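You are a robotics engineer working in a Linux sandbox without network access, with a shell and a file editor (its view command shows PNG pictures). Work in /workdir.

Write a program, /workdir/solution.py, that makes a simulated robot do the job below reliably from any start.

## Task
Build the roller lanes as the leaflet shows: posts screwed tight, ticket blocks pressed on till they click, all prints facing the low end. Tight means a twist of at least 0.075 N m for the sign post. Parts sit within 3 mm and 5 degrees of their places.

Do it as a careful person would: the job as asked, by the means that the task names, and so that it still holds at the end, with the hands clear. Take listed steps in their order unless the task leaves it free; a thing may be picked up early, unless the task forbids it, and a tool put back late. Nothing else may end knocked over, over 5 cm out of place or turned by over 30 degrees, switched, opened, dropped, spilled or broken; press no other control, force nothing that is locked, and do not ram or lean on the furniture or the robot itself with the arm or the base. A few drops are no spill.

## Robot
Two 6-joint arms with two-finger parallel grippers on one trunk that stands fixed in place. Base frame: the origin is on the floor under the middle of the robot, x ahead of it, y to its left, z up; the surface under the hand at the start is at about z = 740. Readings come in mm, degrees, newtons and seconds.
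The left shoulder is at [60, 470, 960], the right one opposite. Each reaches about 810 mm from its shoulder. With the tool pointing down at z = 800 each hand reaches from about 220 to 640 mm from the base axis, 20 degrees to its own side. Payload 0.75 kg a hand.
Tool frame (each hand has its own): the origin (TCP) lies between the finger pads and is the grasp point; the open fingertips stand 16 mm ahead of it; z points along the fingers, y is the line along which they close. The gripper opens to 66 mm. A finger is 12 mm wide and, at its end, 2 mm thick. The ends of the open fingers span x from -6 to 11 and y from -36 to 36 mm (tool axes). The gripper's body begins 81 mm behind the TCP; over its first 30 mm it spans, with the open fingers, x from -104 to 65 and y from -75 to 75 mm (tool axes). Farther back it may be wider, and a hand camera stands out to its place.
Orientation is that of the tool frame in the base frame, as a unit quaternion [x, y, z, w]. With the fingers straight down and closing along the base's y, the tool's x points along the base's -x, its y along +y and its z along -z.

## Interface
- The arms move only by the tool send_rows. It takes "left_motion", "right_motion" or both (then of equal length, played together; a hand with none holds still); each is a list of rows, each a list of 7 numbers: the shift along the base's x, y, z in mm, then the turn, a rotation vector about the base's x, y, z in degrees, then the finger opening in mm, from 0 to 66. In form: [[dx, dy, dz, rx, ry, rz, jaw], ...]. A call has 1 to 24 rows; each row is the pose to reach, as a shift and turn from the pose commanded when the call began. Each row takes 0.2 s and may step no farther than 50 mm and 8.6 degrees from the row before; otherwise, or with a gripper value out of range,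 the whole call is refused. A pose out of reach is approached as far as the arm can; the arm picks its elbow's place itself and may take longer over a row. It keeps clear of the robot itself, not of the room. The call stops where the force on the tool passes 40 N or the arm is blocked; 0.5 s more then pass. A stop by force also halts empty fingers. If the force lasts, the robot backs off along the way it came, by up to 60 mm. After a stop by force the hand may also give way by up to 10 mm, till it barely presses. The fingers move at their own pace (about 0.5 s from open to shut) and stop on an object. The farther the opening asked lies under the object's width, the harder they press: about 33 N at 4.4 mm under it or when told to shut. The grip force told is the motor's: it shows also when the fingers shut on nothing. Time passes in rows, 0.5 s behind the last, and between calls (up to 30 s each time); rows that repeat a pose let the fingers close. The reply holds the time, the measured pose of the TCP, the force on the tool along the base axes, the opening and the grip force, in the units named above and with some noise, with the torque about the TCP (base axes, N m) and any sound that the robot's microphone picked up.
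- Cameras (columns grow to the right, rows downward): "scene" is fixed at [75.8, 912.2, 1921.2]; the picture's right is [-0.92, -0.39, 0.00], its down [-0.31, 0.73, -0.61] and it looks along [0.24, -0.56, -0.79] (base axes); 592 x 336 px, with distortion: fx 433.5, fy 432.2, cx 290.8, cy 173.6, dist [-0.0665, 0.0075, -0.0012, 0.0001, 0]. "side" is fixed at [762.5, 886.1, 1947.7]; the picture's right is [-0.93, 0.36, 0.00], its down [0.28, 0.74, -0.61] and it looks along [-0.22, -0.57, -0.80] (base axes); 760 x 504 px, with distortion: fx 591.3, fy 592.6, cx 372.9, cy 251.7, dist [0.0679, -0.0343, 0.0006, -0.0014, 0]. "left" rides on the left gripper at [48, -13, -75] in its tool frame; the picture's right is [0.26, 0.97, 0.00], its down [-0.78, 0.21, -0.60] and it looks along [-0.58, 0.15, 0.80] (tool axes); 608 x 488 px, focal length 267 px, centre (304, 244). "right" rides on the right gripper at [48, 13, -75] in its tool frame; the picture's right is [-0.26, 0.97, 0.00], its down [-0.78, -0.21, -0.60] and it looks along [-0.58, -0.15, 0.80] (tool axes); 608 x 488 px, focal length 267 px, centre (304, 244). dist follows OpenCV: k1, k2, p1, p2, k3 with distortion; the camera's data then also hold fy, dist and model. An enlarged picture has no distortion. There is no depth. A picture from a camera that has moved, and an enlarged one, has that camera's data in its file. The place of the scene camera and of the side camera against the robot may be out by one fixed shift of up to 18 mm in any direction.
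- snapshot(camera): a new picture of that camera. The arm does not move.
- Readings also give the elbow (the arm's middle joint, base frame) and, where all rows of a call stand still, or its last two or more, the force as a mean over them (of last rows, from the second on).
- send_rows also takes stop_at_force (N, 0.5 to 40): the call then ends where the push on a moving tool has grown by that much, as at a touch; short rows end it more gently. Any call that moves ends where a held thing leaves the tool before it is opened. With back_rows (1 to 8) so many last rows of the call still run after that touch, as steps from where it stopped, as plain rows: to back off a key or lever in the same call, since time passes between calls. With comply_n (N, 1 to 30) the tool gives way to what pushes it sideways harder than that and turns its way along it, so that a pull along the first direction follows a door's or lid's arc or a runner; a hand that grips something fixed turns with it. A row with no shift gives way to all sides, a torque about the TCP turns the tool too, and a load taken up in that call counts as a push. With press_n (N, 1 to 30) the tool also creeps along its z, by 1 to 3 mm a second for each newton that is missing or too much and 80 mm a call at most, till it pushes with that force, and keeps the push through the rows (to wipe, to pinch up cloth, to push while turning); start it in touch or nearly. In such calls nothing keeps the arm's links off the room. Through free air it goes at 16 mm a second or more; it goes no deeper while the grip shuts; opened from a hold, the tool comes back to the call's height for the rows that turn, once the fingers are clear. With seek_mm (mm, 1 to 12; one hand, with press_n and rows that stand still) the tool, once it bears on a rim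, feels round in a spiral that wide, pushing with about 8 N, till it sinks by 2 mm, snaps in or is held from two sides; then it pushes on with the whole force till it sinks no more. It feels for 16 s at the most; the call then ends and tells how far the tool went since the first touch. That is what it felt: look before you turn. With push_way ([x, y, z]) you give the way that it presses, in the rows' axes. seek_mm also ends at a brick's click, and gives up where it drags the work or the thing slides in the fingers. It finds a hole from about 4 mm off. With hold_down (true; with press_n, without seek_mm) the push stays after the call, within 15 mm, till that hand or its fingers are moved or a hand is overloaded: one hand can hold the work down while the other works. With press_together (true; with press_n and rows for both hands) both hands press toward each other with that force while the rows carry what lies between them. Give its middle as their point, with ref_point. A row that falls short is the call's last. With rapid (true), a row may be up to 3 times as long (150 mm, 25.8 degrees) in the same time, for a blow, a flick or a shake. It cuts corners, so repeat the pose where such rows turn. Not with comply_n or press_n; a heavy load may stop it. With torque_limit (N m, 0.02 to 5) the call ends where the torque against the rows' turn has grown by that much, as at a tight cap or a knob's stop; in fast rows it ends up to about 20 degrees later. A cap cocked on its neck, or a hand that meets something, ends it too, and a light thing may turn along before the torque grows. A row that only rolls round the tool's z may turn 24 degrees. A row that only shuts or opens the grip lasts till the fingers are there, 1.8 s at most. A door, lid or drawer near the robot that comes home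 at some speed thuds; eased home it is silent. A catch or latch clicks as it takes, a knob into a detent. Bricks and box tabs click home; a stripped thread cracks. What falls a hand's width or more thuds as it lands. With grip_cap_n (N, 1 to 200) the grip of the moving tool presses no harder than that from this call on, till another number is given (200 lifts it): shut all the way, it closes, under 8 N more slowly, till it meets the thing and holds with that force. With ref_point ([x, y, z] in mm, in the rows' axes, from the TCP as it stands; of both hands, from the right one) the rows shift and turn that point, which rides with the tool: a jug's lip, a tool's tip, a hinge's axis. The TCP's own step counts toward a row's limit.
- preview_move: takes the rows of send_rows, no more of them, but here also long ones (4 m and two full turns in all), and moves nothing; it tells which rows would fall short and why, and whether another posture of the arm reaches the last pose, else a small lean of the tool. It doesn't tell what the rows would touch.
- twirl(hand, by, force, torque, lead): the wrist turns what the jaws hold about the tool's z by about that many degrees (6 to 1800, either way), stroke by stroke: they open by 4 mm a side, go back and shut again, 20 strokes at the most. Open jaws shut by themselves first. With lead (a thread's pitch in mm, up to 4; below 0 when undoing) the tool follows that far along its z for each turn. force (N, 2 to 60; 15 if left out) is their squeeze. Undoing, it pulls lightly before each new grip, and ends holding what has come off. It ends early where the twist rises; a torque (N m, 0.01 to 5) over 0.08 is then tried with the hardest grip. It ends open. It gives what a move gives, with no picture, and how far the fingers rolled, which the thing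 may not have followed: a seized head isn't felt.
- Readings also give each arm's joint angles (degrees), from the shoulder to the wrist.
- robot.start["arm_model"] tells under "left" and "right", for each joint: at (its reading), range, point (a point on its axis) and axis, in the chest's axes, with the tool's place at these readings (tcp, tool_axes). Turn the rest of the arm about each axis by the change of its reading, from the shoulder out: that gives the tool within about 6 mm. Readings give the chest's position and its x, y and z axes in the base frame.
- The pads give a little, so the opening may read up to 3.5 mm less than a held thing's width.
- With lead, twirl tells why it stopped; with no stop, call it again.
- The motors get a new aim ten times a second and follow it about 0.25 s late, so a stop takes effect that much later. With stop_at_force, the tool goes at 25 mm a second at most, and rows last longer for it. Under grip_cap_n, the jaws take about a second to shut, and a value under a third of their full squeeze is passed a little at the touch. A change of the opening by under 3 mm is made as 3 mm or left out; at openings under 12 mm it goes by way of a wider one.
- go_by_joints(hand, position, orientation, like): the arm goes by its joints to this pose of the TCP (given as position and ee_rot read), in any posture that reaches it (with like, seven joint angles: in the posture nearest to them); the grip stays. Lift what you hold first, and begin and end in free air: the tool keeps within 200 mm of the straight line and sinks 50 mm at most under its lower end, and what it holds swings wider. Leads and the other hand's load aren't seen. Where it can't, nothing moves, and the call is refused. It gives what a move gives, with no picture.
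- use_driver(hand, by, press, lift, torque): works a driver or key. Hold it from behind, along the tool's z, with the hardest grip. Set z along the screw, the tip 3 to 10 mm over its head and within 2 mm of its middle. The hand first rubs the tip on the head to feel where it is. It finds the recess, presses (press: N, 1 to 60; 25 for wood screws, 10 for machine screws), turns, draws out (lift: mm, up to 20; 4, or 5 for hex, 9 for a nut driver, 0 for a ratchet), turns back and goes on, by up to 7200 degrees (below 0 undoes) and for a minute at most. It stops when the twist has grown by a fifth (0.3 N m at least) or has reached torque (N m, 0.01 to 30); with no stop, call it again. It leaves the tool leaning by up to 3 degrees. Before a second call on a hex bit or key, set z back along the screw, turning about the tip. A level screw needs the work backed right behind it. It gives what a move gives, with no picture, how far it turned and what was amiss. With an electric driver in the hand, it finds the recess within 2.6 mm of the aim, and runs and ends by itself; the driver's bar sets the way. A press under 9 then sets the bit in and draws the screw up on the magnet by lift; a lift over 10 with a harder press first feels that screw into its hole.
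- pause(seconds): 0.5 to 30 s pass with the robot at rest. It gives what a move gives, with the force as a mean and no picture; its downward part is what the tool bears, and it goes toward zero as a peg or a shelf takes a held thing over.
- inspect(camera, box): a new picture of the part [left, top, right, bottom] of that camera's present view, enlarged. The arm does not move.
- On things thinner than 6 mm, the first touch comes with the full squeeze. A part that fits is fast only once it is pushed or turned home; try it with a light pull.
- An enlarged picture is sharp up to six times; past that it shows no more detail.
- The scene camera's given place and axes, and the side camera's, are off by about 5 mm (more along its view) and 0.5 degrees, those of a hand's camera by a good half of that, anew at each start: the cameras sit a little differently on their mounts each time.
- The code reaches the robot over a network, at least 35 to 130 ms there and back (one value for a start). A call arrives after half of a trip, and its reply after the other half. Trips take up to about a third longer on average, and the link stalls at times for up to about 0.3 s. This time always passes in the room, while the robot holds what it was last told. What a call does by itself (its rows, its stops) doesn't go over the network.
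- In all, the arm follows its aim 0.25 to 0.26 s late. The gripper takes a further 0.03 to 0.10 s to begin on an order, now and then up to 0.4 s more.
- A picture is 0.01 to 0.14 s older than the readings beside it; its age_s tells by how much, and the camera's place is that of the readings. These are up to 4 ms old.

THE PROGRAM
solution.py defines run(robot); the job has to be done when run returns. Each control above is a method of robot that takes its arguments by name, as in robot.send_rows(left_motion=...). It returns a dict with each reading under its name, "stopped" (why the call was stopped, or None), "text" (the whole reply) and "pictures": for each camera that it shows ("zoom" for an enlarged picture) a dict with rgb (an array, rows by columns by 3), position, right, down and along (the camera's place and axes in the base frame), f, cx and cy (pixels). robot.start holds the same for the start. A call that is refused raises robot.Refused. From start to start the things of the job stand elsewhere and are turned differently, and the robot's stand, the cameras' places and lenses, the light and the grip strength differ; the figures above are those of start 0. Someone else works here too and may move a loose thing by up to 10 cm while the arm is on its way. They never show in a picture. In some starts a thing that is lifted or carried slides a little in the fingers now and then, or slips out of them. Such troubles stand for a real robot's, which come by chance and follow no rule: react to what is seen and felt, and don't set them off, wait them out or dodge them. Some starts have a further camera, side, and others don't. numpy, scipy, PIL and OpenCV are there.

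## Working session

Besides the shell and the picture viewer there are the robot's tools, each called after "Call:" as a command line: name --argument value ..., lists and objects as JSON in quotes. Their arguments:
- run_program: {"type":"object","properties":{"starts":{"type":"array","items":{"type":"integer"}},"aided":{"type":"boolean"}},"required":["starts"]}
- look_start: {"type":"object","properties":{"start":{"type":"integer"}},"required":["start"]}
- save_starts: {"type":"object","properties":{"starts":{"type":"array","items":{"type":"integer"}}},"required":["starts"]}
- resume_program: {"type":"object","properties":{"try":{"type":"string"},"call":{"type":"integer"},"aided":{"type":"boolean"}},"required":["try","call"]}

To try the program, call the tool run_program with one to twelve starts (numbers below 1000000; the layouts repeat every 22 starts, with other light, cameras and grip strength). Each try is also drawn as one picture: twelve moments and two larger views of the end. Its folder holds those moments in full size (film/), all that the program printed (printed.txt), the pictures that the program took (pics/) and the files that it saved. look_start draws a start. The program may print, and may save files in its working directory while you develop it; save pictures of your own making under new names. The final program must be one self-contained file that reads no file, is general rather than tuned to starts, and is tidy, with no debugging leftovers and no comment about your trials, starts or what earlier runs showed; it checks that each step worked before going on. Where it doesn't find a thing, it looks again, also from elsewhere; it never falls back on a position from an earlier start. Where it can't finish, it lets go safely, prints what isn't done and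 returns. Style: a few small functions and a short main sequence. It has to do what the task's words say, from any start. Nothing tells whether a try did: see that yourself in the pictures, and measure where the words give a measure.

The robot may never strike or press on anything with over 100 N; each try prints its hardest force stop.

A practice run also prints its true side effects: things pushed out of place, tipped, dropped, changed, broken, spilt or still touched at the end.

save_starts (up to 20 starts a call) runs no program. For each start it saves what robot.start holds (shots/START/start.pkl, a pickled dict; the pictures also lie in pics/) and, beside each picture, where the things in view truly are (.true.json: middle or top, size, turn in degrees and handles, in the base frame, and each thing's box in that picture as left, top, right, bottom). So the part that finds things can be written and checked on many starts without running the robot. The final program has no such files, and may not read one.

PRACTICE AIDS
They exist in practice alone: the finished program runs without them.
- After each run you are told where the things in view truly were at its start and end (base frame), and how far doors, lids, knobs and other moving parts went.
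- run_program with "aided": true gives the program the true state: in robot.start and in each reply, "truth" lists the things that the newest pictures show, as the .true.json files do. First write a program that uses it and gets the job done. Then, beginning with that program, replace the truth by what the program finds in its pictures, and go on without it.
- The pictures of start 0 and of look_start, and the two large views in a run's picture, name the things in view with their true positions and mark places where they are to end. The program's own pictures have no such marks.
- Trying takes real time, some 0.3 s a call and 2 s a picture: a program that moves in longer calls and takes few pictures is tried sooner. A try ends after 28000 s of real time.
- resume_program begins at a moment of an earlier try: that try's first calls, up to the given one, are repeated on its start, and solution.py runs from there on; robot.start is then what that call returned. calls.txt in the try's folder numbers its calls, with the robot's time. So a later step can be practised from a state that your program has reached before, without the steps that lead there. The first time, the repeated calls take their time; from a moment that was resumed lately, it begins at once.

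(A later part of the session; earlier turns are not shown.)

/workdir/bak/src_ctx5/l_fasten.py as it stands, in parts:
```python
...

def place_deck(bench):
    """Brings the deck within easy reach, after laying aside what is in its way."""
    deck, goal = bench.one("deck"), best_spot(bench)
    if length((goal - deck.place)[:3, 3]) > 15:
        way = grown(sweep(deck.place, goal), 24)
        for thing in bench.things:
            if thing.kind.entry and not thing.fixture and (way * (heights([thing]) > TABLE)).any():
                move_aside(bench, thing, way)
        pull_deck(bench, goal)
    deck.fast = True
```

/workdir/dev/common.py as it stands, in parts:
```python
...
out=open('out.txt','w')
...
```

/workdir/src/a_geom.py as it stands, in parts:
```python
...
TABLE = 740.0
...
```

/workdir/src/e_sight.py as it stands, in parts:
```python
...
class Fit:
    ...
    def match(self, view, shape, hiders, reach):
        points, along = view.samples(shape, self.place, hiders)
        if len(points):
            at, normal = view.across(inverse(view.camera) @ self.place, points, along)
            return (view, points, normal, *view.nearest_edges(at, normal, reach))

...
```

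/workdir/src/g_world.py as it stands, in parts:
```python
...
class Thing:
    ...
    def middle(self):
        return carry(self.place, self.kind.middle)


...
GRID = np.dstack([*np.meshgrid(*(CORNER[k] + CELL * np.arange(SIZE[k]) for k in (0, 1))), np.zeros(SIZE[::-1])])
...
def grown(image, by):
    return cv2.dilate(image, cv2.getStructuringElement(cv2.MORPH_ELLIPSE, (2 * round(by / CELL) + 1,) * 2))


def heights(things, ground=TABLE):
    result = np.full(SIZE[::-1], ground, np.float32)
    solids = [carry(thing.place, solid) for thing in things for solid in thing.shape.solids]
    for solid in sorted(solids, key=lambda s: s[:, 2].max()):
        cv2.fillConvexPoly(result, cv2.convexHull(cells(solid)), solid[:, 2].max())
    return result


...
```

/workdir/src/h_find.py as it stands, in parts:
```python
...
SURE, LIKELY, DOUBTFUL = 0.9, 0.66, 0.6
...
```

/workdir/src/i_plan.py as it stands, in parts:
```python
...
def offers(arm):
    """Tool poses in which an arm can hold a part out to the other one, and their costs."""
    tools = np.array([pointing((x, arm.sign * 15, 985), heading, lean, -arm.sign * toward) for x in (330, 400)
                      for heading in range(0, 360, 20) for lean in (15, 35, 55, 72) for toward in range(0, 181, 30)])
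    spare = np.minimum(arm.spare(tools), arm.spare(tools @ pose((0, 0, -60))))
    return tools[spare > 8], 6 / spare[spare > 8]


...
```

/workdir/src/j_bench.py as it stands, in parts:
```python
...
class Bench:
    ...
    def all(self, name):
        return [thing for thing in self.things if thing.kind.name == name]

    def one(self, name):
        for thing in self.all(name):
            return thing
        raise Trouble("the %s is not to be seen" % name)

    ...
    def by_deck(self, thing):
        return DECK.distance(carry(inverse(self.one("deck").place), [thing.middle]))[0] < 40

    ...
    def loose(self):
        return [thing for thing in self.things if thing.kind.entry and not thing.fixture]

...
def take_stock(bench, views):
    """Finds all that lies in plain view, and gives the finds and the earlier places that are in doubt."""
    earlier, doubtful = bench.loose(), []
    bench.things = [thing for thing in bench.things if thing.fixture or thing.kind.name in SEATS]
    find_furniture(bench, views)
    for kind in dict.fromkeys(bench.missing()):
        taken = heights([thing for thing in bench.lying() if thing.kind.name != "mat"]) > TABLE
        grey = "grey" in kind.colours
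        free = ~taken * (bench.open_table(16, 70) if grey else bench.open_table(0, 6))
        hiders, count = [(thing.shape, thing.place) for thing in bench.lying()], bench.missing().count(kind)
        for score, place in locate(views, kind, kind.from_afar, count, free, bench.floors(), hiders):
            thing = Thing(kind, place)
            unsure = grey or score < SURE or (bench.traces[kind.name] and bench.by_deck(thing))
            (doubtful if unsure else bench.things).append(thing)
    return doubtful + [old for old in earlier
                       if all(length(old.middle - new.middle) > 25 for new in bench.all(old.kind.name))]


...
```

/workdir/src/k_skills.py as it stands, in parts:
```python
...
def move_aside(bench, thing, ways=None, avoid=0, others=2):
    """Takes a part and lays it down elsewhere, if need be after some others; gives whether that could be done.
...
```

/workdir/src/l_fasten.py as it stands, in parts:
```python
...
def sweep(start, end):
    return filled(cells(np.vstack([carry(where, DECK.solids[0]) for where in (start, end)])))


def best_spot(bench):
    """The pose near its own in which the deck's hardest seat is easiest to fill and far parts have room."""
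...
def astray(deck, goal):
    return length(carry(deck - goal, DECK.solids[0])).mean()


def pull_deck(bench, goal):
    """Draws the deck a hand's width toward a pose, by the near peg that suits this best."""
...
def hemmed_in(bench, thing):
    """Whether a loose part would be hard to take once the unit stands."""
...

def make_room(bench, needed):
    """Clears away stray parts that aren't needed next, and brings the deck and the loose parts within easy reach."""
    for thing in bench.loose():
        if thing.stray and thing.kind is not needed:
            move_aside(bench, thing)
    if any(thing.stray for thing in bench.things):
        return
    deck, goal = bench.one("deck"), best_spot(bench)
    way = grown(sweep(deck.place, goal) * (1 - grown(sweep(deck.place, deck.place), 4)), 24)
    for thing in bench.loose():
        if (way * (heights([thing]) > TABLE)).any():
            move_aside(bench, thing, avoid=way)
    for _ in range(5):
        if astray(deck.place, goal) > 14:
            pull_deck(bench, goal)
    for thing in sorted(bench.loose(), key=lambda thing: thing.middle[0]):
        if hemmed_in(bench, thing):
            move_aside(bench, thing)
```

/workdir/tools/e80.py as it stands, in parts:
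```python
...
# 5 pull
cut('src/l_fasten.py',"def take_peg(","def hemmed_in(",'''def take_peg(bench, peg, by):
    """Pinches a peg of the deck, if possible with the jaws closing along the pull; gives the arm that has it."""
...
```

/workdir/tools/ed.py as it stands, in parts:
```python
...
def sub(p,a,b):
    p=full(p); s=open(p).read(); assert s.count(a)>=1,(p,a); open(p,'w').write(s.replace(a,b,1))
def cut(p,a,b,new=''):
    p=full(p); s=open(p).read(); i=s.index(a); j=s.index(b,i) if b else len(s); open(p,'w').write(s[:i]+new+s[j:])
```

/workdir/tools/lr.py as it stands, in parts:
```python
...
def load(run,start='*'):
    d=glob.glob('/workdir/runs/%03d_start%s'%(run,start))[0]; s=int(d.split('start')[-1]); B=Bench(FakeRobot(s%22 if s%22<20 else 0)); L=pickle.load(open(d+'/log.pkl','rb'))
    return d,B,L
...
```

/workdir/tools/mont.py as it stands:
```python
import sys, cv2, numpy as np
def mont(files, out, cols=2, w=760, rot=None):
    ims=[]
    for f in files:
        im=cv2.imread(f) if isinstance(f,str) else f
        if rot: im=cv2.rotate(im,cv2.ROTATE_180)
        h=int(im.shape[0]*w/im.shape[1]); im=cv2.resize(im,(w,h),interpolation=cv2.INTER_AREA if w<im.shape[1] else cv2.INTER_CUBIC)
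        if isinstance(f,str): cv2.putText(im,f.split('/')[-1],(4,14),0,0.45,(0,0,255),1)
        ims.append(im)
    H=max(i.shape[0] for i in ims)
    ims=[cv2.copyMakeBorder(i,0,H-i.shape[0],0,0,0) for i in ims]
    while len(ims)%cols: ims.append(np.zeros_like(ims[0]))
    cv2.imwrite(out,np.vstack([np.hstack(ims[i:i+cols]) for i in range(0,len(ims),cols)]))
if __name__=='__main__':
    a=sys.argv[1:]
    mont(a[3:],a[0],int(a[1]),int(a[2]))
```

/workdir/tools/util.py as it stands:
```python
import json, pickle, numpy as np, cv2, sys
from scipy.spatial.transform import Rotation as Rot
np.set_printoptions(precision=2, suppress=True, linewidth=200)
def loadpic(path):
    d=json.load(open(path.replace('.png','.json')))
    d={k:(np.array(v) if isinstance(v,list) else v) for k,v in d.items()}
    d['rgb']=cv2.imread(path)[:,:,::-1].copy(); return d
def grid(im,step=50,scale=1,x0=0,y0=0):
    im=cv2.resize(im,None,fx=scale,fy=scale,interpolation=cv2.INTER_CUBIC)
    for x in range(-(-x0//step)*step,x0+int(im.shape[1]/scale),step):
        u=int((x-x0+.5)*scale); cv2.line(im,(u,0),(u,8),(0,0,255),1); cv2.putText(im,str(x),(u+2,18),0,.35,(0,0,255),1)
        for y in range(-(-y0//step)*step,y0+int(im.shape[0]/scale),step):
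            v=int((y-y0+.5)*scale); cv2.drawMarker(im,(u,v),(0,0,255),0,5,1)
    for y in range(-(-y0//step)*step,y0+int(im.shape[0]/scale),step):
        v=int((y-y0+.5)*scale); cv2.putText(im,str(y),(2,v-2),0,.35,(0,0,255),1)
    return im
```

```bash
cd /workdir; cat src/g_world.py src/c_parts.py
```

```text
# ---------------------------------------------------------------- the things on the table

PALM_SPANS = [((-30, 30), (-75, 75), (-111, -78)), ((-28, 28), (-58, 58), (-78, -62)),
              ((-104, -30), (-25, 25), (-135, -81)), ((30, 66), (-32, 32), (-100, -64)),
              ((-42, 42), (-42, 42), (-235, -111))]
PALM = Shape([corners(*spans) for spans in PALM_SPANS])
PALM_POINTS = np.vstack([corners(*(np.linspace(a, b, (b - a) // 26 + 2) for a, b in spans)) for spans in PALM_SPANS])


@lru_cache(maxsize=32)
def hand(opening):
    return fingers(opening) + PALM


def apart(one, here, other, there):
    """About how far two shapes are from each other."""
    into = inverse(here) @ there
    return min(one.distance(carry(into, other.cloud)).min(), other.distance(carry(inverse(into), one.cloud)).min())


def spins(axis, step):
    return np.array([pose(by=axis * degrees) for degrees in range(0, 360, step)])


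def pinch(points, axis, width, depth, cost=0.0, rolls=(np.eye(4),), step=10):
    """Grips that close along an axis, from all sides: the tool's pose, the point held, the width and a cost."""
    first = np.cross(axis, Z if axis[2] == 0 else X)
    frame = pose(by=np.column_stack([first, axis, np.cross(first, axis)]))
    flips = spins(Z, 180) if len(rolls) == 1 else [np.eye(4)]
    return [(roll @ pose(point) @ frame @ flip @ tilt @ pose((-2.5, 0, -depth)), point, width, cost)
            for point in points for roll in rolls for flip in flips for tilt in spins(Y, step)]


class Kind:
    """A sort of thing: its shape, its colours, how it can lie, its way into its seat, its grips and symmetries.

    The way is the height at which it enters, the height under which it is home, and the push that it may need.
    A mark is a patch on a face (its middle and two half sides) that bears a print or a hole (1) or is plain (-1).
    """

    def __init__(self, name, shape, colours, rests=(0 * X,), way=(0, 0, 0), grips=(), same=(np.eye(4),), marks=()):
        self.name, self.shape, self.colours, (self.entry, self.home, self.push) = name, shape, colours.split(), way
        self.same, self.marks, self.unusual = np.array(same), marks, 0.25 * (name == "header")
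        self.painted = Shape(shape.solids[1:]) if name == "stop" else shape
        self.from_afar = POST_GLEAM if name == "post" else shape
        self.middle, self.pivot = ((cloud.min(0) + cloud.max(0)) / 2 for cloud in (shape.cloud, self.painted.cloud))
        self.rests = [pose(by=by) @ pose(-self.pivot) for by in rests]
        self.rests = [shifted(rest, -carry(rest, shape.cloud)[:, 2].min() * UP) for rest in self.rests]
        self.grips, self.points, self.widths, self.costs = (np.array([grip[k] for grip in grips]) for k in range(4))

    @cached_property
    def likeness(self):
        """For each grip a number that it shares with those that the part's symmetry makes the same."""
        alike = (self.same[:, None] @ self.grips).reshape(len(self.same), -1, 16)
        return (alike @ np.sqrt(np.arange(2, 18))).min(0).round(3)

    def sits(self, place, seat):
        """Whether a part in this pose is true in a seat, if not yet quite down."""
        points = carry(inverse(seat) @ place, self.shape.cloud)
        rise = np.clip((points - self.shape.cloud)[:, 2].mean(), 0, self.home)
        return self.shape.distance(points - rise * Z).max() < 4

    def opening(self, k, play=12):
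        return min(self.widths[k] + play, 66)

    @lru_cache(maxsize=None)
    def fits(self, k):
        """Whether the open hand in this grip stays clear of the part itself."""
        return apart(hand(self.opening(k)), self.grips[k], self.shape, np.eye(4)) > 1.5


ROLLS, SPINS = spins(X, 15), spins(Z, 15)
BLOCK_GRIPS = (pinch([(0, 0, 21)], Y, 18, 6) + pinch([(x, 0, 24) for x in (-18, -9, 0, 9, 18)], Y, 18, 8, 0.4)
               + pinch([(x, 0, 28) for x in (-12, 0, 12)], Y, 18, 10, 1, step=5)
               + pinch([(x, 0, 16) for x in (-18, 0, 18)], Z, 32, 11, 0.2)
               + pinch([(x, y, 16) for x in (-18, 0, 18) for y in (-4, 4)], Z, 32, 11, 0.7)
               + pinch([(x, y, 16) for x in (-24, 24) for y in (-3, 3)], Z, 32, 11, 1.2)
               + pinch([(0, y, 16) for y in (-3, 3)], X, 60, 11, 2))
RAIL_HEIGHTS = (-86, 55.5), (-36, 35), (12, 40), (60, 45), (96, 46.5)
BLOCK_RESTS = [0 * X, 90 * X, 90 * Y, 180 * X, -90 * X, -90 * Y]
BLOCK_MARKS = [((0, -9, 16), 24 * X, 12 * Z, 1), ((0, 9, 16), 12 * Z, 24 * X, -1),
               ((0, 0, 0), 5 * Y, 9 * X, 1), ((0, 0, 32), 9 * X, 5 * Y, -1)]
KINDS = {kind.name: kind for kind in (
    Kind("deck", DECK, "dark grey"),
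    Kind("mat", TRAY, "blue white"),
    Kind("holder", HOLDER, "blue grey dark red"),
    Kind("post", POST, "pale grey dark", [90 * X], (11.5, 7.5, 7), same=SPINS,
         grips=pinch([(0, 0, 70)], Y, 15, 6, 0, SPINS) + pinch([(0, 0, 92), (0, 0, 44)], Y, 15, 6, 0.3, SPINS)
         + pinch([(0, 0, 25)], Y, 15, 6, 1, SPINS) + pinch([(0, 0, z) for z in (15, 50, 85)], Y, 15, 12, 1.5, SPINS, 15)),
    Kind("rail", RAIL, "pale grey dark", [90 * Y, -90 * Y], (11, 2.5, 8),
         grips=pinch([(0, 12, 27), (0, -36, 22)], X, 16, 5) + pinch([(0, 60, 32), (0, -78, 42)], X, 16, 5, 0.8)
         + sum((pinch([(0, y, top / 2)], Z, top, 10, 1 + abs(y) / 80) for y, top in RAIL_HEIGHTS), [])),
    Kind("roller", ROLLER, "white", way=(24.5, 9, 0), same=np.concatenate([ROLLS, ROLLS @ flat(0, 0, 0, 180)]),
         grips=pinch([(0, 0, 0)], Y, 22, 9.5, 0, ROLLS) + pinch([(0, 0, 0)], Y, 22, 13, 0.5, ROLLS)
         + pinch([(-22, 0, 0), (22, 0, 0)], Y, 22, 13, 0.8, ROLLS)
         + pinch([(-34, 0, 0), (34, 0, 0)], Y, 22, 13, 2, ROLLS)),
    Kind("stop", STOP, "red", [90 * X], (50.5, 6, 0), same=spins(Z, 180),
         grips=pinch([(0, 0, 42)], Y, 9, 7) + pinch([(-24, 0, 42), (24, 0, 42)], Y, 9, 7, 0.8)
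         + pinch([(-30, 0, 30), (0, 0, 30), (30, 0, 30)], Z, 60, 14, 1)),
    Kind("yellow block", BLOCK, "yellow", BLOCK_RESTS, (12, 5, 6), BLOCK_GRIPS, marks=BLOCK_MARKS),
    Kind("orange block", BLOCK, "orange", BLOCK_RESTS, (12, 5, 6), BLOCK_GRIPS, marks=BLOCK_MARKS),
    Kind("header", HEADER, "navy", [0 * X, 90 * X, -122 * X], (19, 8, 0),
         marks=[((0, -14, 25), 75 * X, 12 * Z, 1), ((0, -10, 28), 9 * Z, 75 * X, -1)],
         grips=pinch([(0, -12, 34)], Y, 4, 4) + pinch([(-35, -12, 34), (35, -12, 34)], Y, 4, 4, 0.5)
         + pinch([(-70, -12, 34), (70, -12, 34)], Y, 4, 4, 1.2)
         + pinch([(x, -11, 25) for x in (-40, 0, 40)], Z, 50, 5, 1)
         + pinch([(x, -8, 25) for x in (-40, 0, 40)], Z, 50, 10, 2.5)
         + pinch([(x, -12, 43) for x in (-50, 0, 50)], Y, 4, 6, 1.5)
         + pinch([(x, 2, 7) for x in (-75, -30, 0, 30, 75)], Z, 14, 9, 2.5)))}


class Thing:
    """A part or a fixture; one that sits in a fixture or a hand has its pose given in that one's frame."""

    def __init__(self, kind, local, fixture=None, stray=False):
        self.kind, self.shape, self.local, self.fixture = kind, kind.shape, local, fixture
        self.examined, self.stray, self.fast, self.grip = not kind.marks, stray, False, None

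    @property
    def place(self):
        return self.fixture.place @ self.local if self.fixture else self.local

    @property
    def middle(self):
        return carry(self.place, self.kind.middle)


CORNER, CELL, SIZE = np.array([100.0, -850.0]), 2.0, np.array([425, 850])
GRID = np.dstack([*np.meshgrid(*(CORNER[k] + CELL * np.arange(SIZE[k]) for k in (0, 1))), np.zeros(SIZE[::-1])])


def cells(points):
    return np.rint((points[..., :2] - CORNER) / CELL).clip(0, SIZE - 1).astype(np.int32)


def under(image, points):
    return image[tuple(cells(points).T[::-1])].T


def grown(image, by):
    return cv2.dilate(image, cv2.getStructuringElement(cv2.MORPH_ELLIPSE, (2 * round(by / CELL) + 1,) * 2))


def heights(things, ground=TABLE):
    result = np.full(SIZE[::-1], ground, np.float32)
    solids = [carry(thing.place, solid) for thing in things for solid in thing.shape.solids]
    for solid in sorted(solids, key=lambda s: s[:, 2].max()):
        cv2.fillConvexPoly(result, cv2.convexHull(cells(solid)), solid[:, 2].max())
    return result


class Relief:
    """The heights of things over the table and the shapes in the air, for a quick test of where a hand may be."""
    give = 8

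    def __init__(self, things, ground, aloft=()):
        tops = heights(things, ground)
        self.tops, self.aloft = {margin: grown(tops, margin) for margin in (0, 2, 4, 10)}, aloft

    def room(self, points, margin=10):
        """How far some points keep above all that is there, or within a margin beside them."""
        above = points[:, 2] - under(self.tops[margin], points)
        beside = [shape.distance(carry(inverse(at), points)).min() for shape, at in self.aloft]
        return min([above.min(initial=np.inf), *beside])

    def admits(self, tool, opening, least=0.5, margin=2):
        return (self.room(carry(tool, fingers(opening).cloud), margin) > least
                and self.room(carry(tool, PALM_POINTS), 10 if margin else 4) > 5)


class Nook(Relief):
    """The true shapes round a part, for a slow test that finds room for the hand where a small gap has to do."""
    give = 4

    def __init__(self, things, ground, part, gap):
        near = [thing for thing in things if apart(thing.shape, thing.place, part.shape, part.place) < 200]
        super().__init__([], ground, [(thing.shape, thing.place) for thing in near])
        ridges = np.vstack([carry(thing.place, thing.shape.cloud) for thing in things])
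        self.ridges = ridges[(ridges[:, 2] > part.middle[2] - 5) & (length(ridges - part.middle) < 260)]
        self.rough, self.gap = Relief(things, ground), gap

    def admits(self, tool, opening, least=0.5, margin=0):
        tips = carry(tool, fingers(opening).cloud)
        return (self.rough.room(tips, 0) > -25 and self.rough.room(carry(tool, PALM_POINTS), 0) > 0
                and PALM.distance(ridges := carry(inverse(tool), self.ridges)).min(initial=99) > self.gap + 2.5
                and fingers(opening).distance(ridges).min(initial=99) > self.gap and self.room(tips, 0) > least)


# ---------------------------------------------------------------- the gripper and the parts

@lru_cache(maxsize=64)
def fingers(opening):
    tip = np.vstack([corners((-4, 10), (-1, 2.5), [17]), corners((-16, 21), (5, 22), [-40])])
    root = np.vstack([corners((-17.5, 16), (4, 15), [-18]), corners((-19.5, 22), (5.5, 27), [-38]),
                      corners((-17, 26), (6, 25), [-42]), corners((-17, 26), (7.5, 25), [-55]),
                      corners((-17, 22), (9.5, 27), [-72])])
    return Shape([(part + [0, opening / 2, 0]) * [1, side, 1] for part in (tip, root) for side in (-1, 1)])


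def rail_top():
    points = [(-105, 53), (-102.5, 55.5), (-99, 55.5), (-96.5, 53), (-96.5, 5), (-91.5, 5), (-91.5, 53),
              (-89, 55.5), (-83, 55.5)]
    for y, z in AXLES:
        points += [(y - 6, z + 13.5), (y - 3.5, z + 11), (y - 3.5, z - 3), (y + 3.5, z - 3), (y + 3.5, z + 11),
                   (y + 6, z + 13.5)]
    return points + [(102.5, 46.5), (105, 44)]


DECK_TOP, HOLDER_TOP, TRAY_TOP = TABLE + 21.0, TABLE + 16.0, TABLE + 6.0
LANES, RAIL_LINES, STUD_LINE, PIN_LINE, STOP_LINE = (-48, 48), (-96, 0, 96), 126, -127, -94
AXLES = [(-60 + 48 * k, 18 + 5 * k) for k in range(4)]

STUD, PIN = round_part((4, 0), (4, 10.5), (3, 11.5)), round_part((4, 0), (4, 10), (2.5, 14))
DECK = sum([rectangle((x - 5.5, x + 5.5), ys, 0) for x in RAIL_LINES for ys in ((37.5, 82.5), (-79.5, -50.5))]
           + [peg.at(flat(x, y, 0)) for peg, y in ((STUD, STUD_LINE), (PIN, PIN_LINE)) for x in LANES],
           box((-112, 112), (-140, 140), (-18, 0)))
HOLDER = box((-20, 240), (-110, 110), (-16, 0))
RIBS = Shape([corners((-92, 92), (-95, 95), (0, 8.9))])
TRAY = box((-100, 100), (-125, 125), (0, 6)) + RIBS
RAIL = comb(8, rail_top(), 0)
POST = round_part((7.5, 0), (7.5, 100)) + round_part((4, 100), (4, 115.5), (2.5, 119))
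POST_GLEAM = round_part((6.1, 0), (6.1, 100)) + round_part((3.3, 100), (3.3, 115.5), (2, 119))
STOP = box((-46, 46), (-2, 2), (0, 60)) + box((-39, 39), (-4.4, 4.4), (38.2, 45.8))
ROLLER = (round_part((9.5, -38.5), (11, -37), (11, 37), (9.5, 38.5))
          + round_part((3, 38.5), (3, 46)) + round_part((3, -46), (3, -38.5))).at(pose(by=(0, 90, 0)))
LABEL = (loop([(-27.4, -9, 1.8), (27.4, -9, 1.8), (27.4, -9, 30), (-27.4, -9, 30)])
         + lines([((-27.4, -9, 10.4), (-7.2, -9, 10.4)), ((-7.2, -9, 8.4), (27.4, -9, 8.4))]))
SEAM = corners((-30, 30), (-9, 9), [10])[[0, 1, 3, 2]]
BLOCK = box((-30, 30), (-9, 9), (0, 32)) + LABEL + lines(zip(SEAM, SEAM[1:])) + loop(ring(4.3, 0))
HEADER = sum([loop(ring(4.3, z) + [x, 0, 0]) for x in LANES for z in (0, 14)],
             box((-95, 95), (-14, -10), (0, 50)) + box((-95, 95), (-10, 10), (0, 14)))
```

```bash
cd /workdir; python3 - <<'E'
import glob,re
for f in sorted(glob.glob('runs/*/out.txt')):
    r=int(f.split('/')[1][:3])
    if r<36: continue
    o=[]
    for l in open(f):
        if l.startswith('== call'): break
        m=re.match(r'  locate (yellow block|orange block|header|roller) (.*)',l)
        if m:
            s=m.group(2).split(); low=[x for x in s if float(x.split('@')[0])<0.92]
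            if low: o.append((m.group(1),len(s),low))
    if o: print(f.split('/')[1],o)
E
grep -n "header" runs/052_start149/out.txt | cut -c1-220 | head -20; ls runs/052_start149 | grep -v "^s[0-9]\|^ck" | head -30
```

```text
10:  locate header 0.84@756,-302
26:  hunt header 6.28 [ 726.06 -302.18  782.35]
28:  hunt header 0.14 [ 669.81 -260.87  830.68]
29:  stray header 0.78 [ 739.02 -308.78  763.5 ] [0.01 0.69 0.78]
34:  hunt header 7.73 [ 744.54 -309.39  779.19]
36:  hunt header 0.61 [ 720.07 -337.12  814.12]
38:  stray header 0.74 [ 749.43 -305.77  765.44] [0.22 0.73 0.74 0.74 0.71]
376:  locate header 0.82@755,-302
398:  hunt header 6.47 [ 735.09 -302.63  783.46]
400:  hunt header 0.76 [ 729.12 -302.92  791.8 ]
402:  stray header 0.68 [ 755.33 -302.02  765.08] [0.08 0.68 0.6  0.68 0.65]
564:  locate header 0.87@756,-302
585:  hunt header 6.33 [ 728.66 -278.82  768.25]
587:  hunt header 0.41 [ 685.64 -276.68  811.08]
589:  stray header 0.68 [ 754.24 -301.55  766.72] [-0.27  0.67  0.68  0.64  0.61]
594:plan header [ 756.18 -302.19  765.09] 4.6 right [-15  44] [  2.5 -12.   38.    0.  180.    0. ]
595:  part header 0.99 168 [ 4.35 -0.13 -3.4   0.32  0.47  0.27]
600:  held header 0.96 131 [ 4.02 -0.09 -2.26  0.38  3.9  -0.03]
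603:  held header 0.94 130 [ 0.22 -0.19  0.53 -0.03 -0.55  0.05]
622:  locate header 1.05@620,-467
calls.txt
film
film.png
log.pkl
out.txt
pics
printed.txt
solution.py
stray001.pkl
stray002.pkl
stray071.pkl
stray072.pkl
stray102.pkl
tr0694.pkl
tr0939.pkl
tr1027.pkl
tr1067.pkl
tr1108.pkl
tr1148.pklTraceback (most recent call last):
  File "<stdin>", line 10, in <module>
ValueError: could not convert string to float: '[1.17]'
```

```bash
cd /workdir; python3 - <<'E'
import glob,re
n=0
for f in sorted(glob.glob('runs/*/out.txt')):
    r=int(f.split('/')[1][:3])
    if r<36: continue
    o=[];has=0
    for l in open(f):
        if l.startswith('== call'): break
        m=re.match(r'  locate (yellow block|orange block|header|roller) (.*@.*)',l)
        if m:
            has=1
            s=m.group(2).split(); low=[x for x in s if float(x.split('@')[0])<0.92]
            if low: o.append((m.group(1),len(s),low))
    n+=has
    if o: print(f.split('/')[1],o)
print(n)
E
cd tools; python3 - <<'E'
from lr import *
d,B,L=load(52,149)
for e in L:
    if e['kind']=='truth':
        print([ (t['name'],t['centre'],t['yaw'],t['tilt']) for t in e['truth'] if 'header' in t['name'] or 'block' in t['name']]); break
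E
```

```text
052_start149 [('header', 1, ['0.84@756,-302'])]
052_start151 [('roller', 9, ['0.91@583,310', '0.90@492,316', '0.87@317,265', '0.89@345,296', '0.61@770,154'])]
052_start152 [('roller', 8, ['0.90@399,639'])]
052_start153 [('header', 1, ['0.76@781,-303'])]
8
[('header sign', [757.0, -298.0, 765.0], -71.0, 0)]
```

```bash
cd /workdir; sed -n 12,41p runs/052_start149/out.txt | cut -c1-160; grep -n "header" runs/052_start153/out.txt | head -12 | cut -c1-200; cd tools; python3 sc.py 52:149:1:756:-300:765 52:153:1:781:-303:765
```

```text
    align 0.97 166 [0.09 0.19 0.29 0.06 0.07 0.04]
    align 0.83 163 [-0.06 -0.07 -0.2   0.07  0.11  0.01]
    align 0.95 206 [ 0.28 -0.47  0.09 -0.1  -0.01 -0.03]
    align 0.97 217 [ 0.19 -0.52  0.28 -0.01 -0.07 -0.05]
    align 0.85 205 [ 0.19  0.07 -0.26  0.07 -0.04 -0.01]
    align 0.98 196 [-0.47 -0.83  0.01  0.02  0.05  0.03]
    align 0.97 192 [-0.21 -0.79  0.21  0.03  0.01 -0.03]
    align 0.97 219 [-0.47 -0.59 -0.29 -0.17  0.05  0.11]
    align 0.98 175 [-0.44 -0.42 -0.24 -0.1   0.01  0.13]
    align 0.97 202 [-0.4  -0.57 -0.18  0.12  0.01 -0.08]
    align 0.85 211 [-0.02  0.05 -0.55 -0.07  0.16  0.02]
    align 0.86 214 [-0.5   0.35 -0.38  0.06  0.2   0.06]
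    tint 0.31 0.00 0.00
    tint 0.69 1.00 0.00
  hunt header 6.28 [ 726.06 -302.18  782.35]
    tint 0.78 1.00 0.00
  hunt header 0.14 [ 669.81 -260.87  830.68]
  stray header 0.78 [ 739.02 -308.78  763.5 ] [0.01 0.69 0.78]
    [s001]
    tint 0.52 0.00 0.00
    tint 0.73 0.94 0.00
    tint 0.74 1.00 0.00
  hunt header 7.73 [ 744.54 -309.39  779.19]
    tint 0.74 1.00 0.00
  hunt header 0.61 [ 720.07 -337.12  814.12]
    tint 0.71 1.00 0.00
  stray header 0.74 [ 749.43 -305.77  765.44] [0.22 0.73 0.74 0.74 0.71]
    [s002]
  CENSUS 16 []
== call 112 clock 263.6 real 397 stock
10:  locate header 0.76@781,-303
25:  hunt header 4.82 [ 814.82 -294.17  771.57]
27:  hunt header 0.69 [ 788.19 -308.1   782.32]
29:  stray header 0.75 [ 788.1  -304.71  756.86] [0.01 0.74 0.75 0.72]
34:  hunt header 6.02 [ 760.81 -302.59  771.39]
36:  hunt header 0.86 [ 793.4  -295.69  775.92]
38:  stray header 0.88 [ 787.29 -306.72  763.28] [0.08 0.87 0.87 0.87 0.88]
42:plan header [ 787.29 -306.72  763.28] 5.2 right [0 0] [  70.66  -12.     38.67 -169.14    0.     61.56]
43:  part header 0.85 130 [-0.93 -0.32  0.62  0.63  0.41  0.08]
49:  held header 0.83 77 [-0.96 -0.84 -0.49  0.41  0.63  0.15]
73:  locate header 1.04@460,-512
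445:  locate header 1.04@460,-511
```

View /workdir/tmp/m.jpg

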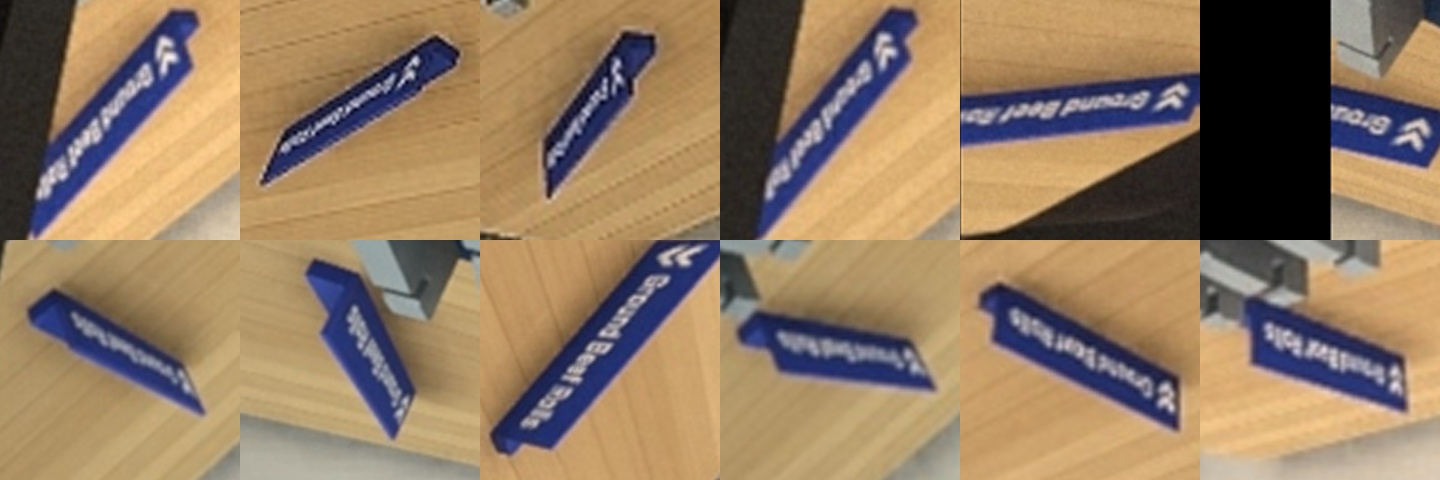

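```bash
cd /workdir; cp -r src bak/src_r52; cd tools; cat ed.py; cat dry.py; cat dryall.sh
```

```text
def full(p): return '/workdir/'+(p if '/' in p else 'src/%s.py'%p)
def sub(p,a,b):
    p=full(p); s=open(p).read(); assert s.count(a)>=1,(p,a); open(p,'w').write(s.replace(a,b,1))
def cut(p,a,b,new=''):
    p=full(p); s=open(p).read(); i=s.index(a); j=s.index(b,i) if b else len(s); open(p,'w').write(s[:i]+new+s[j:])
"""dry run of build() on the offline stock of a layout, with a perfect mock arm and mock sight"""
import sys,traceback
from lay import *
import lay, off
G=off.__dict__
VERB='-v' in sys.argv
def say(*a):
    if VERB or str(a[0]).startswith(('spot',)): print(*a)
    if a[0] in('hand over',): N['over']+=1
    if a[0]=='plan': N['plans']=N.get('plans','')+' '+a[1][0]+a[3]+('n' if a[5].any() else '')
G['say']=say
N={}
WIDTH=[0]
def world(s):
    B=Bench(FakeRobot(s)); W=pickle.load(open(f'/workdir/tmp/stock_{s}.pkl','rb')); B.table,B.ground=W['table'],W['ground']
    for n,p,f in W['things']:
        B.things.append(Thing(KINDS[n],p,f and B.one(f))); B.things[-1].examined=True
    for t in B.all('header'):
        h=[x for x in truths(s) if x['name']=='header sign'][0]
        if abs((yaw_of(t.place)-h['yaw']+180)%360-180)>90: t.local=t.local@about((0,-12,0),180*Z)
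    return B
class Mock:
    Refused=KeyError
    def __init__(s,start): s.start=start
    def send_rows(s,**k):
        N['calls']+=1; N['rows']+=max(map(len,k.values()))
        return {'stopped':None,'text':'','left_torque':[0,0,0],'right_torque':[0,0,0]}
    def snapshot(s,camera): N['pics']+=1; return {'pictures':s.start['pictures']}
    def inspect(s,camera,box): N['pics']+=1; return {'pictures':{'zoom':s.start['pictures'][camera]}}
def heed(a,reply):
    a.reply=reply
    for _ in range(3): a.read=a.aim-a.sag(a.read)-a.band*a.slack
    if a.jaw>0: a.width=a.jaw; a.was=False
    elif not getattr(a,'was',False): a.width=WIDTH[0]; a.was=True
    sp=a.spare(a.tool)
    if sp<-3: print('   beyond range %.0f'%sp,a.side,[f.name for f in traceback.extract_stack()[-7:-2]],a.read.round(),a.stretch(a.tool).round())
Arm.heed=heed
def press(a,*k): a.snapped=True
Arm.press=press
Arm.effort=lambda a,*k:np.zeros(6)
_close=close_on
def close_on(arm,tool,opening,width,name,*a): WIDTH[0]=width-1; _close(arm,tool,opening,width,name,*a); WIDTH[0]=13.6
G['close_on']=close_on
class F:
    def __init__(s,views,shape,guess,*a,**k): s.place=guess; s.share=.9; s.count=300; s.doubt=np.zeros(6)
G['Fit']=F; G['best_fit']=F
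_View=View
def snap(arm,part=None):
    N['pics']+=1; m=list(arm.mounts); v=_View(arm,arm.robot.start['pictures'][arm.side]); arm.mounts=m; return v
G['snap']=snap
def checkpoint(B,tag=''):
    if VERB: print('==',tag,N)
G['checkpoint']=checkpoint
def prepare(s):
    B=world(s); R=Mock(B.robot.start); B.robot=R; N.update(calls=0,rows=0,pics=0,over=0,plans=''); WIDTH[0]=13.6
    for a in B.arms: a.robot=R; _View(a,R.start['pictures'][a.side]); a.swing(a.home)
    return B
if __name__=='__main__':
  for s in [int(x) for x in sys.argv[1:] if x[0]!='-']:
    B=prepare(s); t=time.time()
    for _ in range(3):
      try: build(B); print(s,'OK',*N.values(),'%.0fs'%(time.time()-t)); break
      except Trouble as e: print(s,'TROUBLE',e,[(f.name,f.lineno) for f in traceback.extract_tb(e.__traceback__)][1:],*N.values(),'%.0fs'%(time.time()-t)); stand_back(B)
    sys.stdout.flush()
#!/bin/bash
cd /workdir/tools
A=(); B=(); i=0; for s in ${@:-$(seq 0 19)}; do if ((i%2)); then B+=($s); else A+=($s); fi; i=$((i+1)); done
(OMP_NUM_THREADS=1 OPENBLAS_NUM_THREADS=1 timeout 560 python3 dry.py ${A[@]} > ../tmp/dry_a.txt 2>&1 & OMP_NUM_THREADS=1 OPENBLAS_NUM_THREADS=1 timeout 560 python3 dry.py ${B[@]} > ../tmp/dry_b.txt 2>&1; wait)
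cat ../tmp/dry_a.txt ../tmp/dry_b.txt | grep -v '^spot' | cut -c1-220
```

```bash
cd /workdir/tools; python3 - <<'E'
from ed import *
sub('j_bench','''            unsure = grey or score < SURE or (bench.traces[kind.name] and bench.by_deck(thing))
''','''            unsure = grey or wary and (score < SURE or bench.by_deck(thing))
''')
sub('j_bench','''        grey = "grey" in kind.colours
''','''        grey, wary = "grey" in kind.colours, bench.traces[kind.name] or bench.troubles > 1
''')
cut('l_fasten','def make_room',None,'''def place_deck(bench):
    deck, goal = bench.one("deck"), best_spot(bench)
    way = grown(sweep(deck.place, goal) * (1 - grown(sweep(deck.place, deck.place), 4)), 24)
    for thing in bench.loose():
        if (way * (heights([thing]) > TABLE)).any():
            move_aside(bench, thing, avoid=way)
    for _ in range(5):
        if astray(deck.place, goal) > 14:
            pull_deck(bench, goal)


def make_room(bench, needed):
    """Clears the deck of stray parts that aren't needed next, and brings it and the loose parts within easy reach."""
    strays = [thing for thing in bench.loose() if thing.stray and bench.by_deck(thing)]
    if all([thing.kind is not needed and move_aside(bench, thing) for thing in strays]):
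        place_deck(bench)
    for thing in sorted(bench.loose(), key=lambda thing: thing.middle[0]):
        if not (thing.stray and thing.kind is needed) and hemmed_in(bench, thing):
            move_aside(bench, thing)
''')
E
cat off.py | head -30; time ./dryall.sh
```

```text
"""offline helpers: load src, fake arms"""
import sys,pickle,glob,json,time
sys.path.insert(0,'/workdir/tools')
for f in sorted(glob.glob('/workdir/src/*.py')): exec(compile(open(f).read(),f,'exec'),globals())
from util import loadpic, grid
from mont import mont
say=show=state=checkpoint=peek=lambda *a:None
np.set_printoptions(precision=2, suppress=True, linewidth=200)
class FakeRobot:
    def __init__(s,start): s.start=pickle.load(open(f'/workdir/shots/{start}/start.pkl','rb'))
def arms_for(start):
    r=FakeRobot(start); return {s:Arm(r,s) for s in ('left','right')}
def view_of(A,e):
    if e['pic']['rgb'].ndim<3: e['pic']['rgb']=cv2.imdecode(e['pic']['rgb'],1)
    a=A[e['side']]; a.read=e['read']; a.width=e['width']; return View(a,e['pic'])
def draw(view,things,scale=2,im=None,col=(0,0,255),hiders=(),gamma=1.0):
    if im is None: im=cv2.resize((255*(view.rgb[:,:,::-1]/255.)**gamma).astype(np.uint8),None,fx=scale,fy=scale,interpolation=cv2.INTER_CUBIC)
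    for shape,where in things:
        P,D=view.samples(shape,where,hiders,4/scale*1.5)
        for u in view.pixels(carry(inverse(view.camera)@where,P)): cv2.circle(im,(int((u[0]+.5)*scale*16-8),int((u[1]+.5)*scale*16-8)),10,col,-1,cv2.LINE_AA,4)
    return im
def ray(view,uv):
    c=view.camera; return c[:3,3],unit(c[:3,:3]@np.r_[(np.array(uv,float)-view.centre)/view.focal,1])
def meet(rays):
    M=[np.eye(3)-np.outer(d,d) for o,d in rays]; p=np.linalg.solve(sum(M),sum(m@o for m,(o,d) in zip(M,rays)))
    return p,[round(float(length(m@(p-o))),2) for m,(o,d) in zip(M,rays)]
def on_plane(r,where,axis,value):
    i=inverse(where); o=carry(i,r[0]); d=i[:3,:3]@r[1]; return o+d*(value-o[axis])/d[axis]
def load_run(run):
    run=glob.glob(f'/workdir/runs/{run:03d}_*')[0] if isinstance(run,int) else run
0 OK 758 5190 145 7  r0.4 r0.4 h9.5n p5.7 p4.5 r5.8 r2.8 r0.8 r1.5 r0.7 r0.9 r2.1 r0.8 r0.6 r0.4 r1.8 y4.3 o4.2 s1.3 s0.6 h5.4 34s
2 OK 636 4319 133 4  p1.8 p0.8 r2.5 r0.4 r0.3 r1.4 r4.7 r0.9 r3.1 r0.6 r2.1 r1.6 r4.1n y3.8 o4.9 s0.4 s0.4 h1.7 36s
4 OK 614 4380 124 6  p2.5 p5.7 r0.5 r3.2 r4.9 r1.2 r1.0 r1.0 r0.5 r1.6 r1.4 r1.6 r1.6 y4.8 o3.8 s0.5 s1.3 h11.1 30s
6 OK 624 4247 127 5  h7.3n p1.8 p4.0 r0.4 r0.8 r4.7 r4.7 r1.2 r3.2 r0.8 r2.6 r0.7 r2.3 r2.3 y3.8 o4.0 s0.4 s0.6 h6.2 30s
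8 OK 625 4202 127 5  p0.9 p1.7 r0.3 r0.4 r1.5 r4.8 r1.2 r3.3 r1.2 r2.4 r0.7 r2.9 r0.7 y3.9 o4.0 s0.3 s0.5 h8.9 27s
10 OK 733 4729 145 5  r1.4 r0.5 y3.6n p3.2 p5.7 r0.7 r4.3 r4.8 r1.3 r1.1 r0.9 r0.6 r0.6 r0.4 r1.5 r1.4 y5.8n o3.9 s0.6 s1.9 h6.7n 36s
12 OK 762 4882 146 4  y1.9n r1.2 o3.7n r5.4n h6.9n p4.6 p5.8 r0.7 r3.3 r5.6 r1.3 r1.0 r1.1 r0.7 r0.7 r0.5 r1.6 r1.4 y0.4 o3.7 s0.6 s1.9 h5.5 38s
14 OK 599 4141 123 3  h4.1n p4.1 p1.6 r4.7 r1.4 r0.5 r1.5 r4.3n r1.1 r2.9 r1.6 r2.5 r1.7 r1.8 y4.0 o4.1 s0.9 s0.5 h4.0 26s
16 OK 765 4971 149 4  o1.2n r0.4 r4.5n p1.9 p4.6 r0.4 r0.9 r4.6 r1.7 r1.1 r1.2 r0.6 r0.9 r1.5 r1.7 r4.3n y5.6 o3.7 s0.4 s0.7 h6.4 36s
18 OK 695 4489 135 5  r0.4 p0.3 p0.5 r0.4 r0.7 r5.9 r1.2 r0.6 r1.1 r0.5 r1.9 r1.4 r2.1 r2.4 y7.7 o9.3 s1.4 s7.0 h2.6 29s
1 OK 652 4429 126 6  y3.0 p0.3 p0.3 r0.4 r0.3 r0.4 r0.9 r3.9 r4.6 r3.4 r4.4 r2.7 r4.7 r3.0 y5.7 o6.1n s0.5 s0.7 h1.8 31s
3 OK 689 4619 139 3  h1.9 p2.7 p1.1 r3.9 r0.6 r0.4 r1.3 r4.6 r0.8 r3.3 r0.6 r2.0 r1.3 r2.4 y4.1 o3.8 s0.6 s0.5 h3.0 29s
5 TROUBLE the yellow block lay badly [('build', 78), ('install', 319)] 502 3163 75 2  r0.4 p0.5 p0.3 r5.3 r1.1 r0.6 r0.8 r0.7 r0.5 r0.9 r0.4 r0.8 r1.8 r2.2 y4.3 22s
5 OK 729 4849 131 4  r0.4 p0.5 p0.3 r5.3 r1.1 r0.6 r0.8 r0.7 r0.5 r0.9 r0.4 r0.8 r1.8 r2.2 y4.3 y5.2n o8.0 s5.7 s1.4 h0.5 31s
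7 OK 599 4081 120 2  r5.4n p0.9 p1.8 r0.4 r0.5 r1.9 r1.0 r1.3 r3.3 r0.8 r2.8 r0.6 r2.1 r0.5 y5.8 o4.0 s0.5 s0.6 h2.1 20s
9 OK 684 4715 132 4  r0.5 y4.7n h8.9n p1.9 p5.7 r0.4 r1.7 r4.9 r1.2 r1.1 r0.7 r0.4 r0.6 r0.4 r1.7 r1.5 y3.9 o3.9 s0.4 s1.0 h5.1 31s
11 OK 725 5097 141 6  r0.4 p5.7 p5.7 r5.4 r2.9 r1.1 r1.2 r0.7 r1.0 r1.4 r1.1 r0.6 r1.4 r2.1 y3.9 o5.9 s2.4 s0.7 h5.5 35s
13 OK 593 4123 125 5  p1.6 p0.5 r2.4 r0.5 r0.4 r1.3 r4.8 r0.9 r4.0n r0.7 r2.4 r1.7 r3.6 y3.9 o4.2 s0.5 s0.5 h3.0 35s
15 OK 660 4364 130 5  p0.7 p1.6 r0.4 r0.5 r1.1 r2.4 r2.1 r4.7 r1.3 r4.7 r0.9 r4.5 r2.5n y4.7n o4.9 s0.4 s0.5 h1.9 32s
17 OK 670 4666 132 6  o5.2 h4.5n p5.7 p4.2 r5.2 r5.4 r1.1 r1.0 r1.1 r0.5 r0.6 r0.6 r0.5 r1.4 r3.8 y8.7 o3.8 s3.3 s0.9 h5.6 36s
19 OK 722 4999 136 8  o5.0 r4.3 y9.1 p1.1 p2.2 r0.4 r0.4 r0.9 r2.6 r4.8 r4.7 r4.9 r4.7 r4.8 r4.5 r3.7 y5.0 o3.7 s0.3 s0.4 h5.8n 44s
real	5m25.314s
user	10m4.362s
sys	0m27.064s
```

```bash
cd /workdir/tools; cat ../tmp/dry_a.txt ../tmp/dry_b.txt > ../tmp/dry_base.txt; python3 - <<'E'
from off import *
o=[]
for s in range(20):
    W=pickle.load(open(f'/workdir/tmp/stock_{s}.pkl','rb')); t=W['table'][425]; xs=GRID[425,:,0][t>0]; o.append((s,int(xs.min()),int(xs.max())))
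print(o)
from ed import *
sub('i_plan','for x in (330, 400)','for x in (400, 460)')
E
time ./dryall.sh
```

```text
[(0, 220, 948), (1, 220, 948), (2, 264, 948), (3, 266, 948), (4, 222, 948), (5, 272, 948), (6, 268, 948), (7, 218, 948), (8, 274, 948), (9, 216, 948), (10, 262, 948), (11, 266, 948), (12, 314, 948), (13, 214, 948), (14, 220, 948), (15, 266, 948), (16, 268, 948), (17, 268, 948), (18, 262, 948), (19, 272, 948)]
0 OK 759 5201 145 7  r0.4 r0.4 h9.5n p5.7 p4.5 r5.8 r2.8 r0.8 r1.5 r0.7 r0.9 r2.1 r0.8 r0.6 r0.4 r1.8 y4.3 o4.3 s1.3 s0.6 h5.4 35s
2 OK 634 4321 133 4  p1.8 p0.8 r2.5 r0.4 r0.3 r1.4 r4.7 r0.9 r3.1 r0.6 r2.1 r1.6 r4.1n y3.8 o5.0 s0.4 s0.4 h1.7 34s
4 OK 611 4407 125 6  p2.5 p5.8 r0.5 r3.2 r4.9 r1.2 r1.0 r1.0 r0.5 r1.6 r1.4 r1.6 r1.6 y4.8 o3.8 s0.5 s1.3 h11.1 28s
6 OK 619 4219 127 5  h7.3n p1.8 p4.0 r0.4 r0.8 r4.7 r4.8 r1.2 r3.2 r0.8 r2.6 r0.7 r2.3 r2.3 y3.9 o4.0 s0.4 s0.6 h6.2 27s
8 OK 626 4231 127 5  p0.9 p1.7 r0.3 r0.4 r1.5 r4.8 r1.2 r3.3 r1.2 r2.4 r0.7 r2.9 r0.7 y3.9 o4.0 s0.3 s0.5 h8.9 25s
10 OK 743 4784 145 5  r1.4 r0.5 y3.6n p3.2 p5.8 r0.7 r4.3 r4.8 r1.3 r1.1 r0.9 r0.6 r0.6 r0.4 r1.5 r1.4 y5.8n o4.0 s0.6 s1.9 h6.7n 34s
12 OK 769 4916 147 4  y1.9n r1.2 o3.7n r5.4n h6.9n p4.6 p5.8 r0.7 r3.3 r5.6 r1.3 r1.0 r1.1 r0.7 r0.7 r0.5 r1.6 r1.4 y0.4 o3.7 s0.6 s1.9 h5.5 37s
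14 OK 593 4116 123 3  h4.1n p4.1 p1.6 r4.7 r1.4 r0.5 r1.5 r4.3n r1.1 r2.9 r1.6 r2.5 r1.7 r1.8 y4.0 o4.1 s0.9 s0.5 h4.0 23s
16 OK 768 4999 149 4  o1.2n r0.4 r4.5n p1.9 p4.6 r0.4 r0.9 r4.6 r1.7 r1.1 r1.2 r0.6 r0.9 r1.5 r1.7 r4.3n y5.7 o3.7 s0.4 s0.7 h6.4 34s
18 OK 694 4470 135 5  r0.4 p0.3 p0.5 r0.4 r0.7 r5.9 r1.2 r0.6 r1.1 r0.5 r1.9 r1.4 r2.1 r2.4 y7.7 o9.3 s1.4 s7.0 h2.6 26s
1 OK 655 4454 126 6  y3.0 p0.3 p0.3 r0.4 r0.3 r0.4 r0.9 r3.9 r4.6 r3.4 r4.5 r2.7 r4.7 r3.0 y5.8 o6.1n s0.5 s0.7 h1.8 30s
3 OK 686 4584 137 3  h1.9 p2.7 p1.1 r3.9 r0.6 r0.4 r1.3 r4.7 r0.8 r3.3 r0.6 r2.0 r1.3 r2.4 y4.1 o3.8 s0.6 s0.5 h3.0 28s
5 TROUBLE the yellow block lay badly [('build', 78), ('install', 319)] 497 3131 75 2  r0.4 p0.5 p0.3 r5.3 r1.1 r0.6 r0.8 r0.7 r0.5 r0.9 r0.4 r0.8 r1.8 r2.2 y4.3 20s
5 OK 722 4796 131 4  r0.4 p0.5 p0.3 r5.3 r1.1 r0.6 r0.8 r0.7 r0.5 r0.9 r0.4 r0.8 r1.8 r2.2 y4.3 y5.2n o8.0 s5.7 s1.4 h0.5 29s
7 OK 601 4114 120 2  r5.4n p0.9 p1.8 r0.4 r0.5 r1.9 r1.0 r1.3 r3.3 r0.8 r2.8 r0.6 r2.1 r0.5 y5.8 o4.1 s0.5 s0.6 h2.1 18s
9 OK 692 4770 133 4  r0.5 y4.7n h8.9n p1.9 p5.7 r0.4 r1.7 r4.9 r1.2 r1.1 r0.7 r0.4 r0.6 r0.4 r1.7 r1.5 y3.9 o4.0 s0.4 s1.0 h5.1 30s
11 OK 720 5035 141 6  r0.4 p5.7 p5.7 r5.4 r2.9 r1.1 r1.2 r0.7 r1.0 r1.4 r1.1 r0.6 r1.4 r2.1 y3.9 o5.9 s2.4 s0.7 h5.5 33s
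13 OK 595 4115 125 5  p1.6 p0.5 r2.4 r0.5 r0.4 r1.3 r4.8 r0.9 r4.0n r0.7 r2.4 r1.7 r3.6 y4.0 o4.2 s0.5 s0.5 h3.0 36s
15 OK 663 4366 130 5  p0.7 p1.6 r0.4 r0.5 r1.1 r2.4 r2.1 r4.7 r1.3 r4.7 r1.9 r4.6 r2.5n y4.7n o4.9 s0.4 s0.5 h1.9 30s
17 OK 678 4690 132 6  o5.2 h4.5n p5.7 p4.2 r5.2 r5.4 r1.1 r1.0 r1.1 r0.5 r0.6 r0.6 r0.5 r1.4 r3.8 y8.7 o3.8 s3.3 s0.9 h5.6 34s
19 OK 724 5023 136 8  o5.0 r4.3 y9.1 p1.1 p2.2 r0.4 r0.4 r0.9 r2.6 r4.9 r4.8 r4.9 r4.7 r4.9 r4.5 r3.7 y5.1 o3.8 s0.3 s0.4 h5.8n 43s
real	5m12.609s
user	9m36.529s
sys	0m25.343s
```

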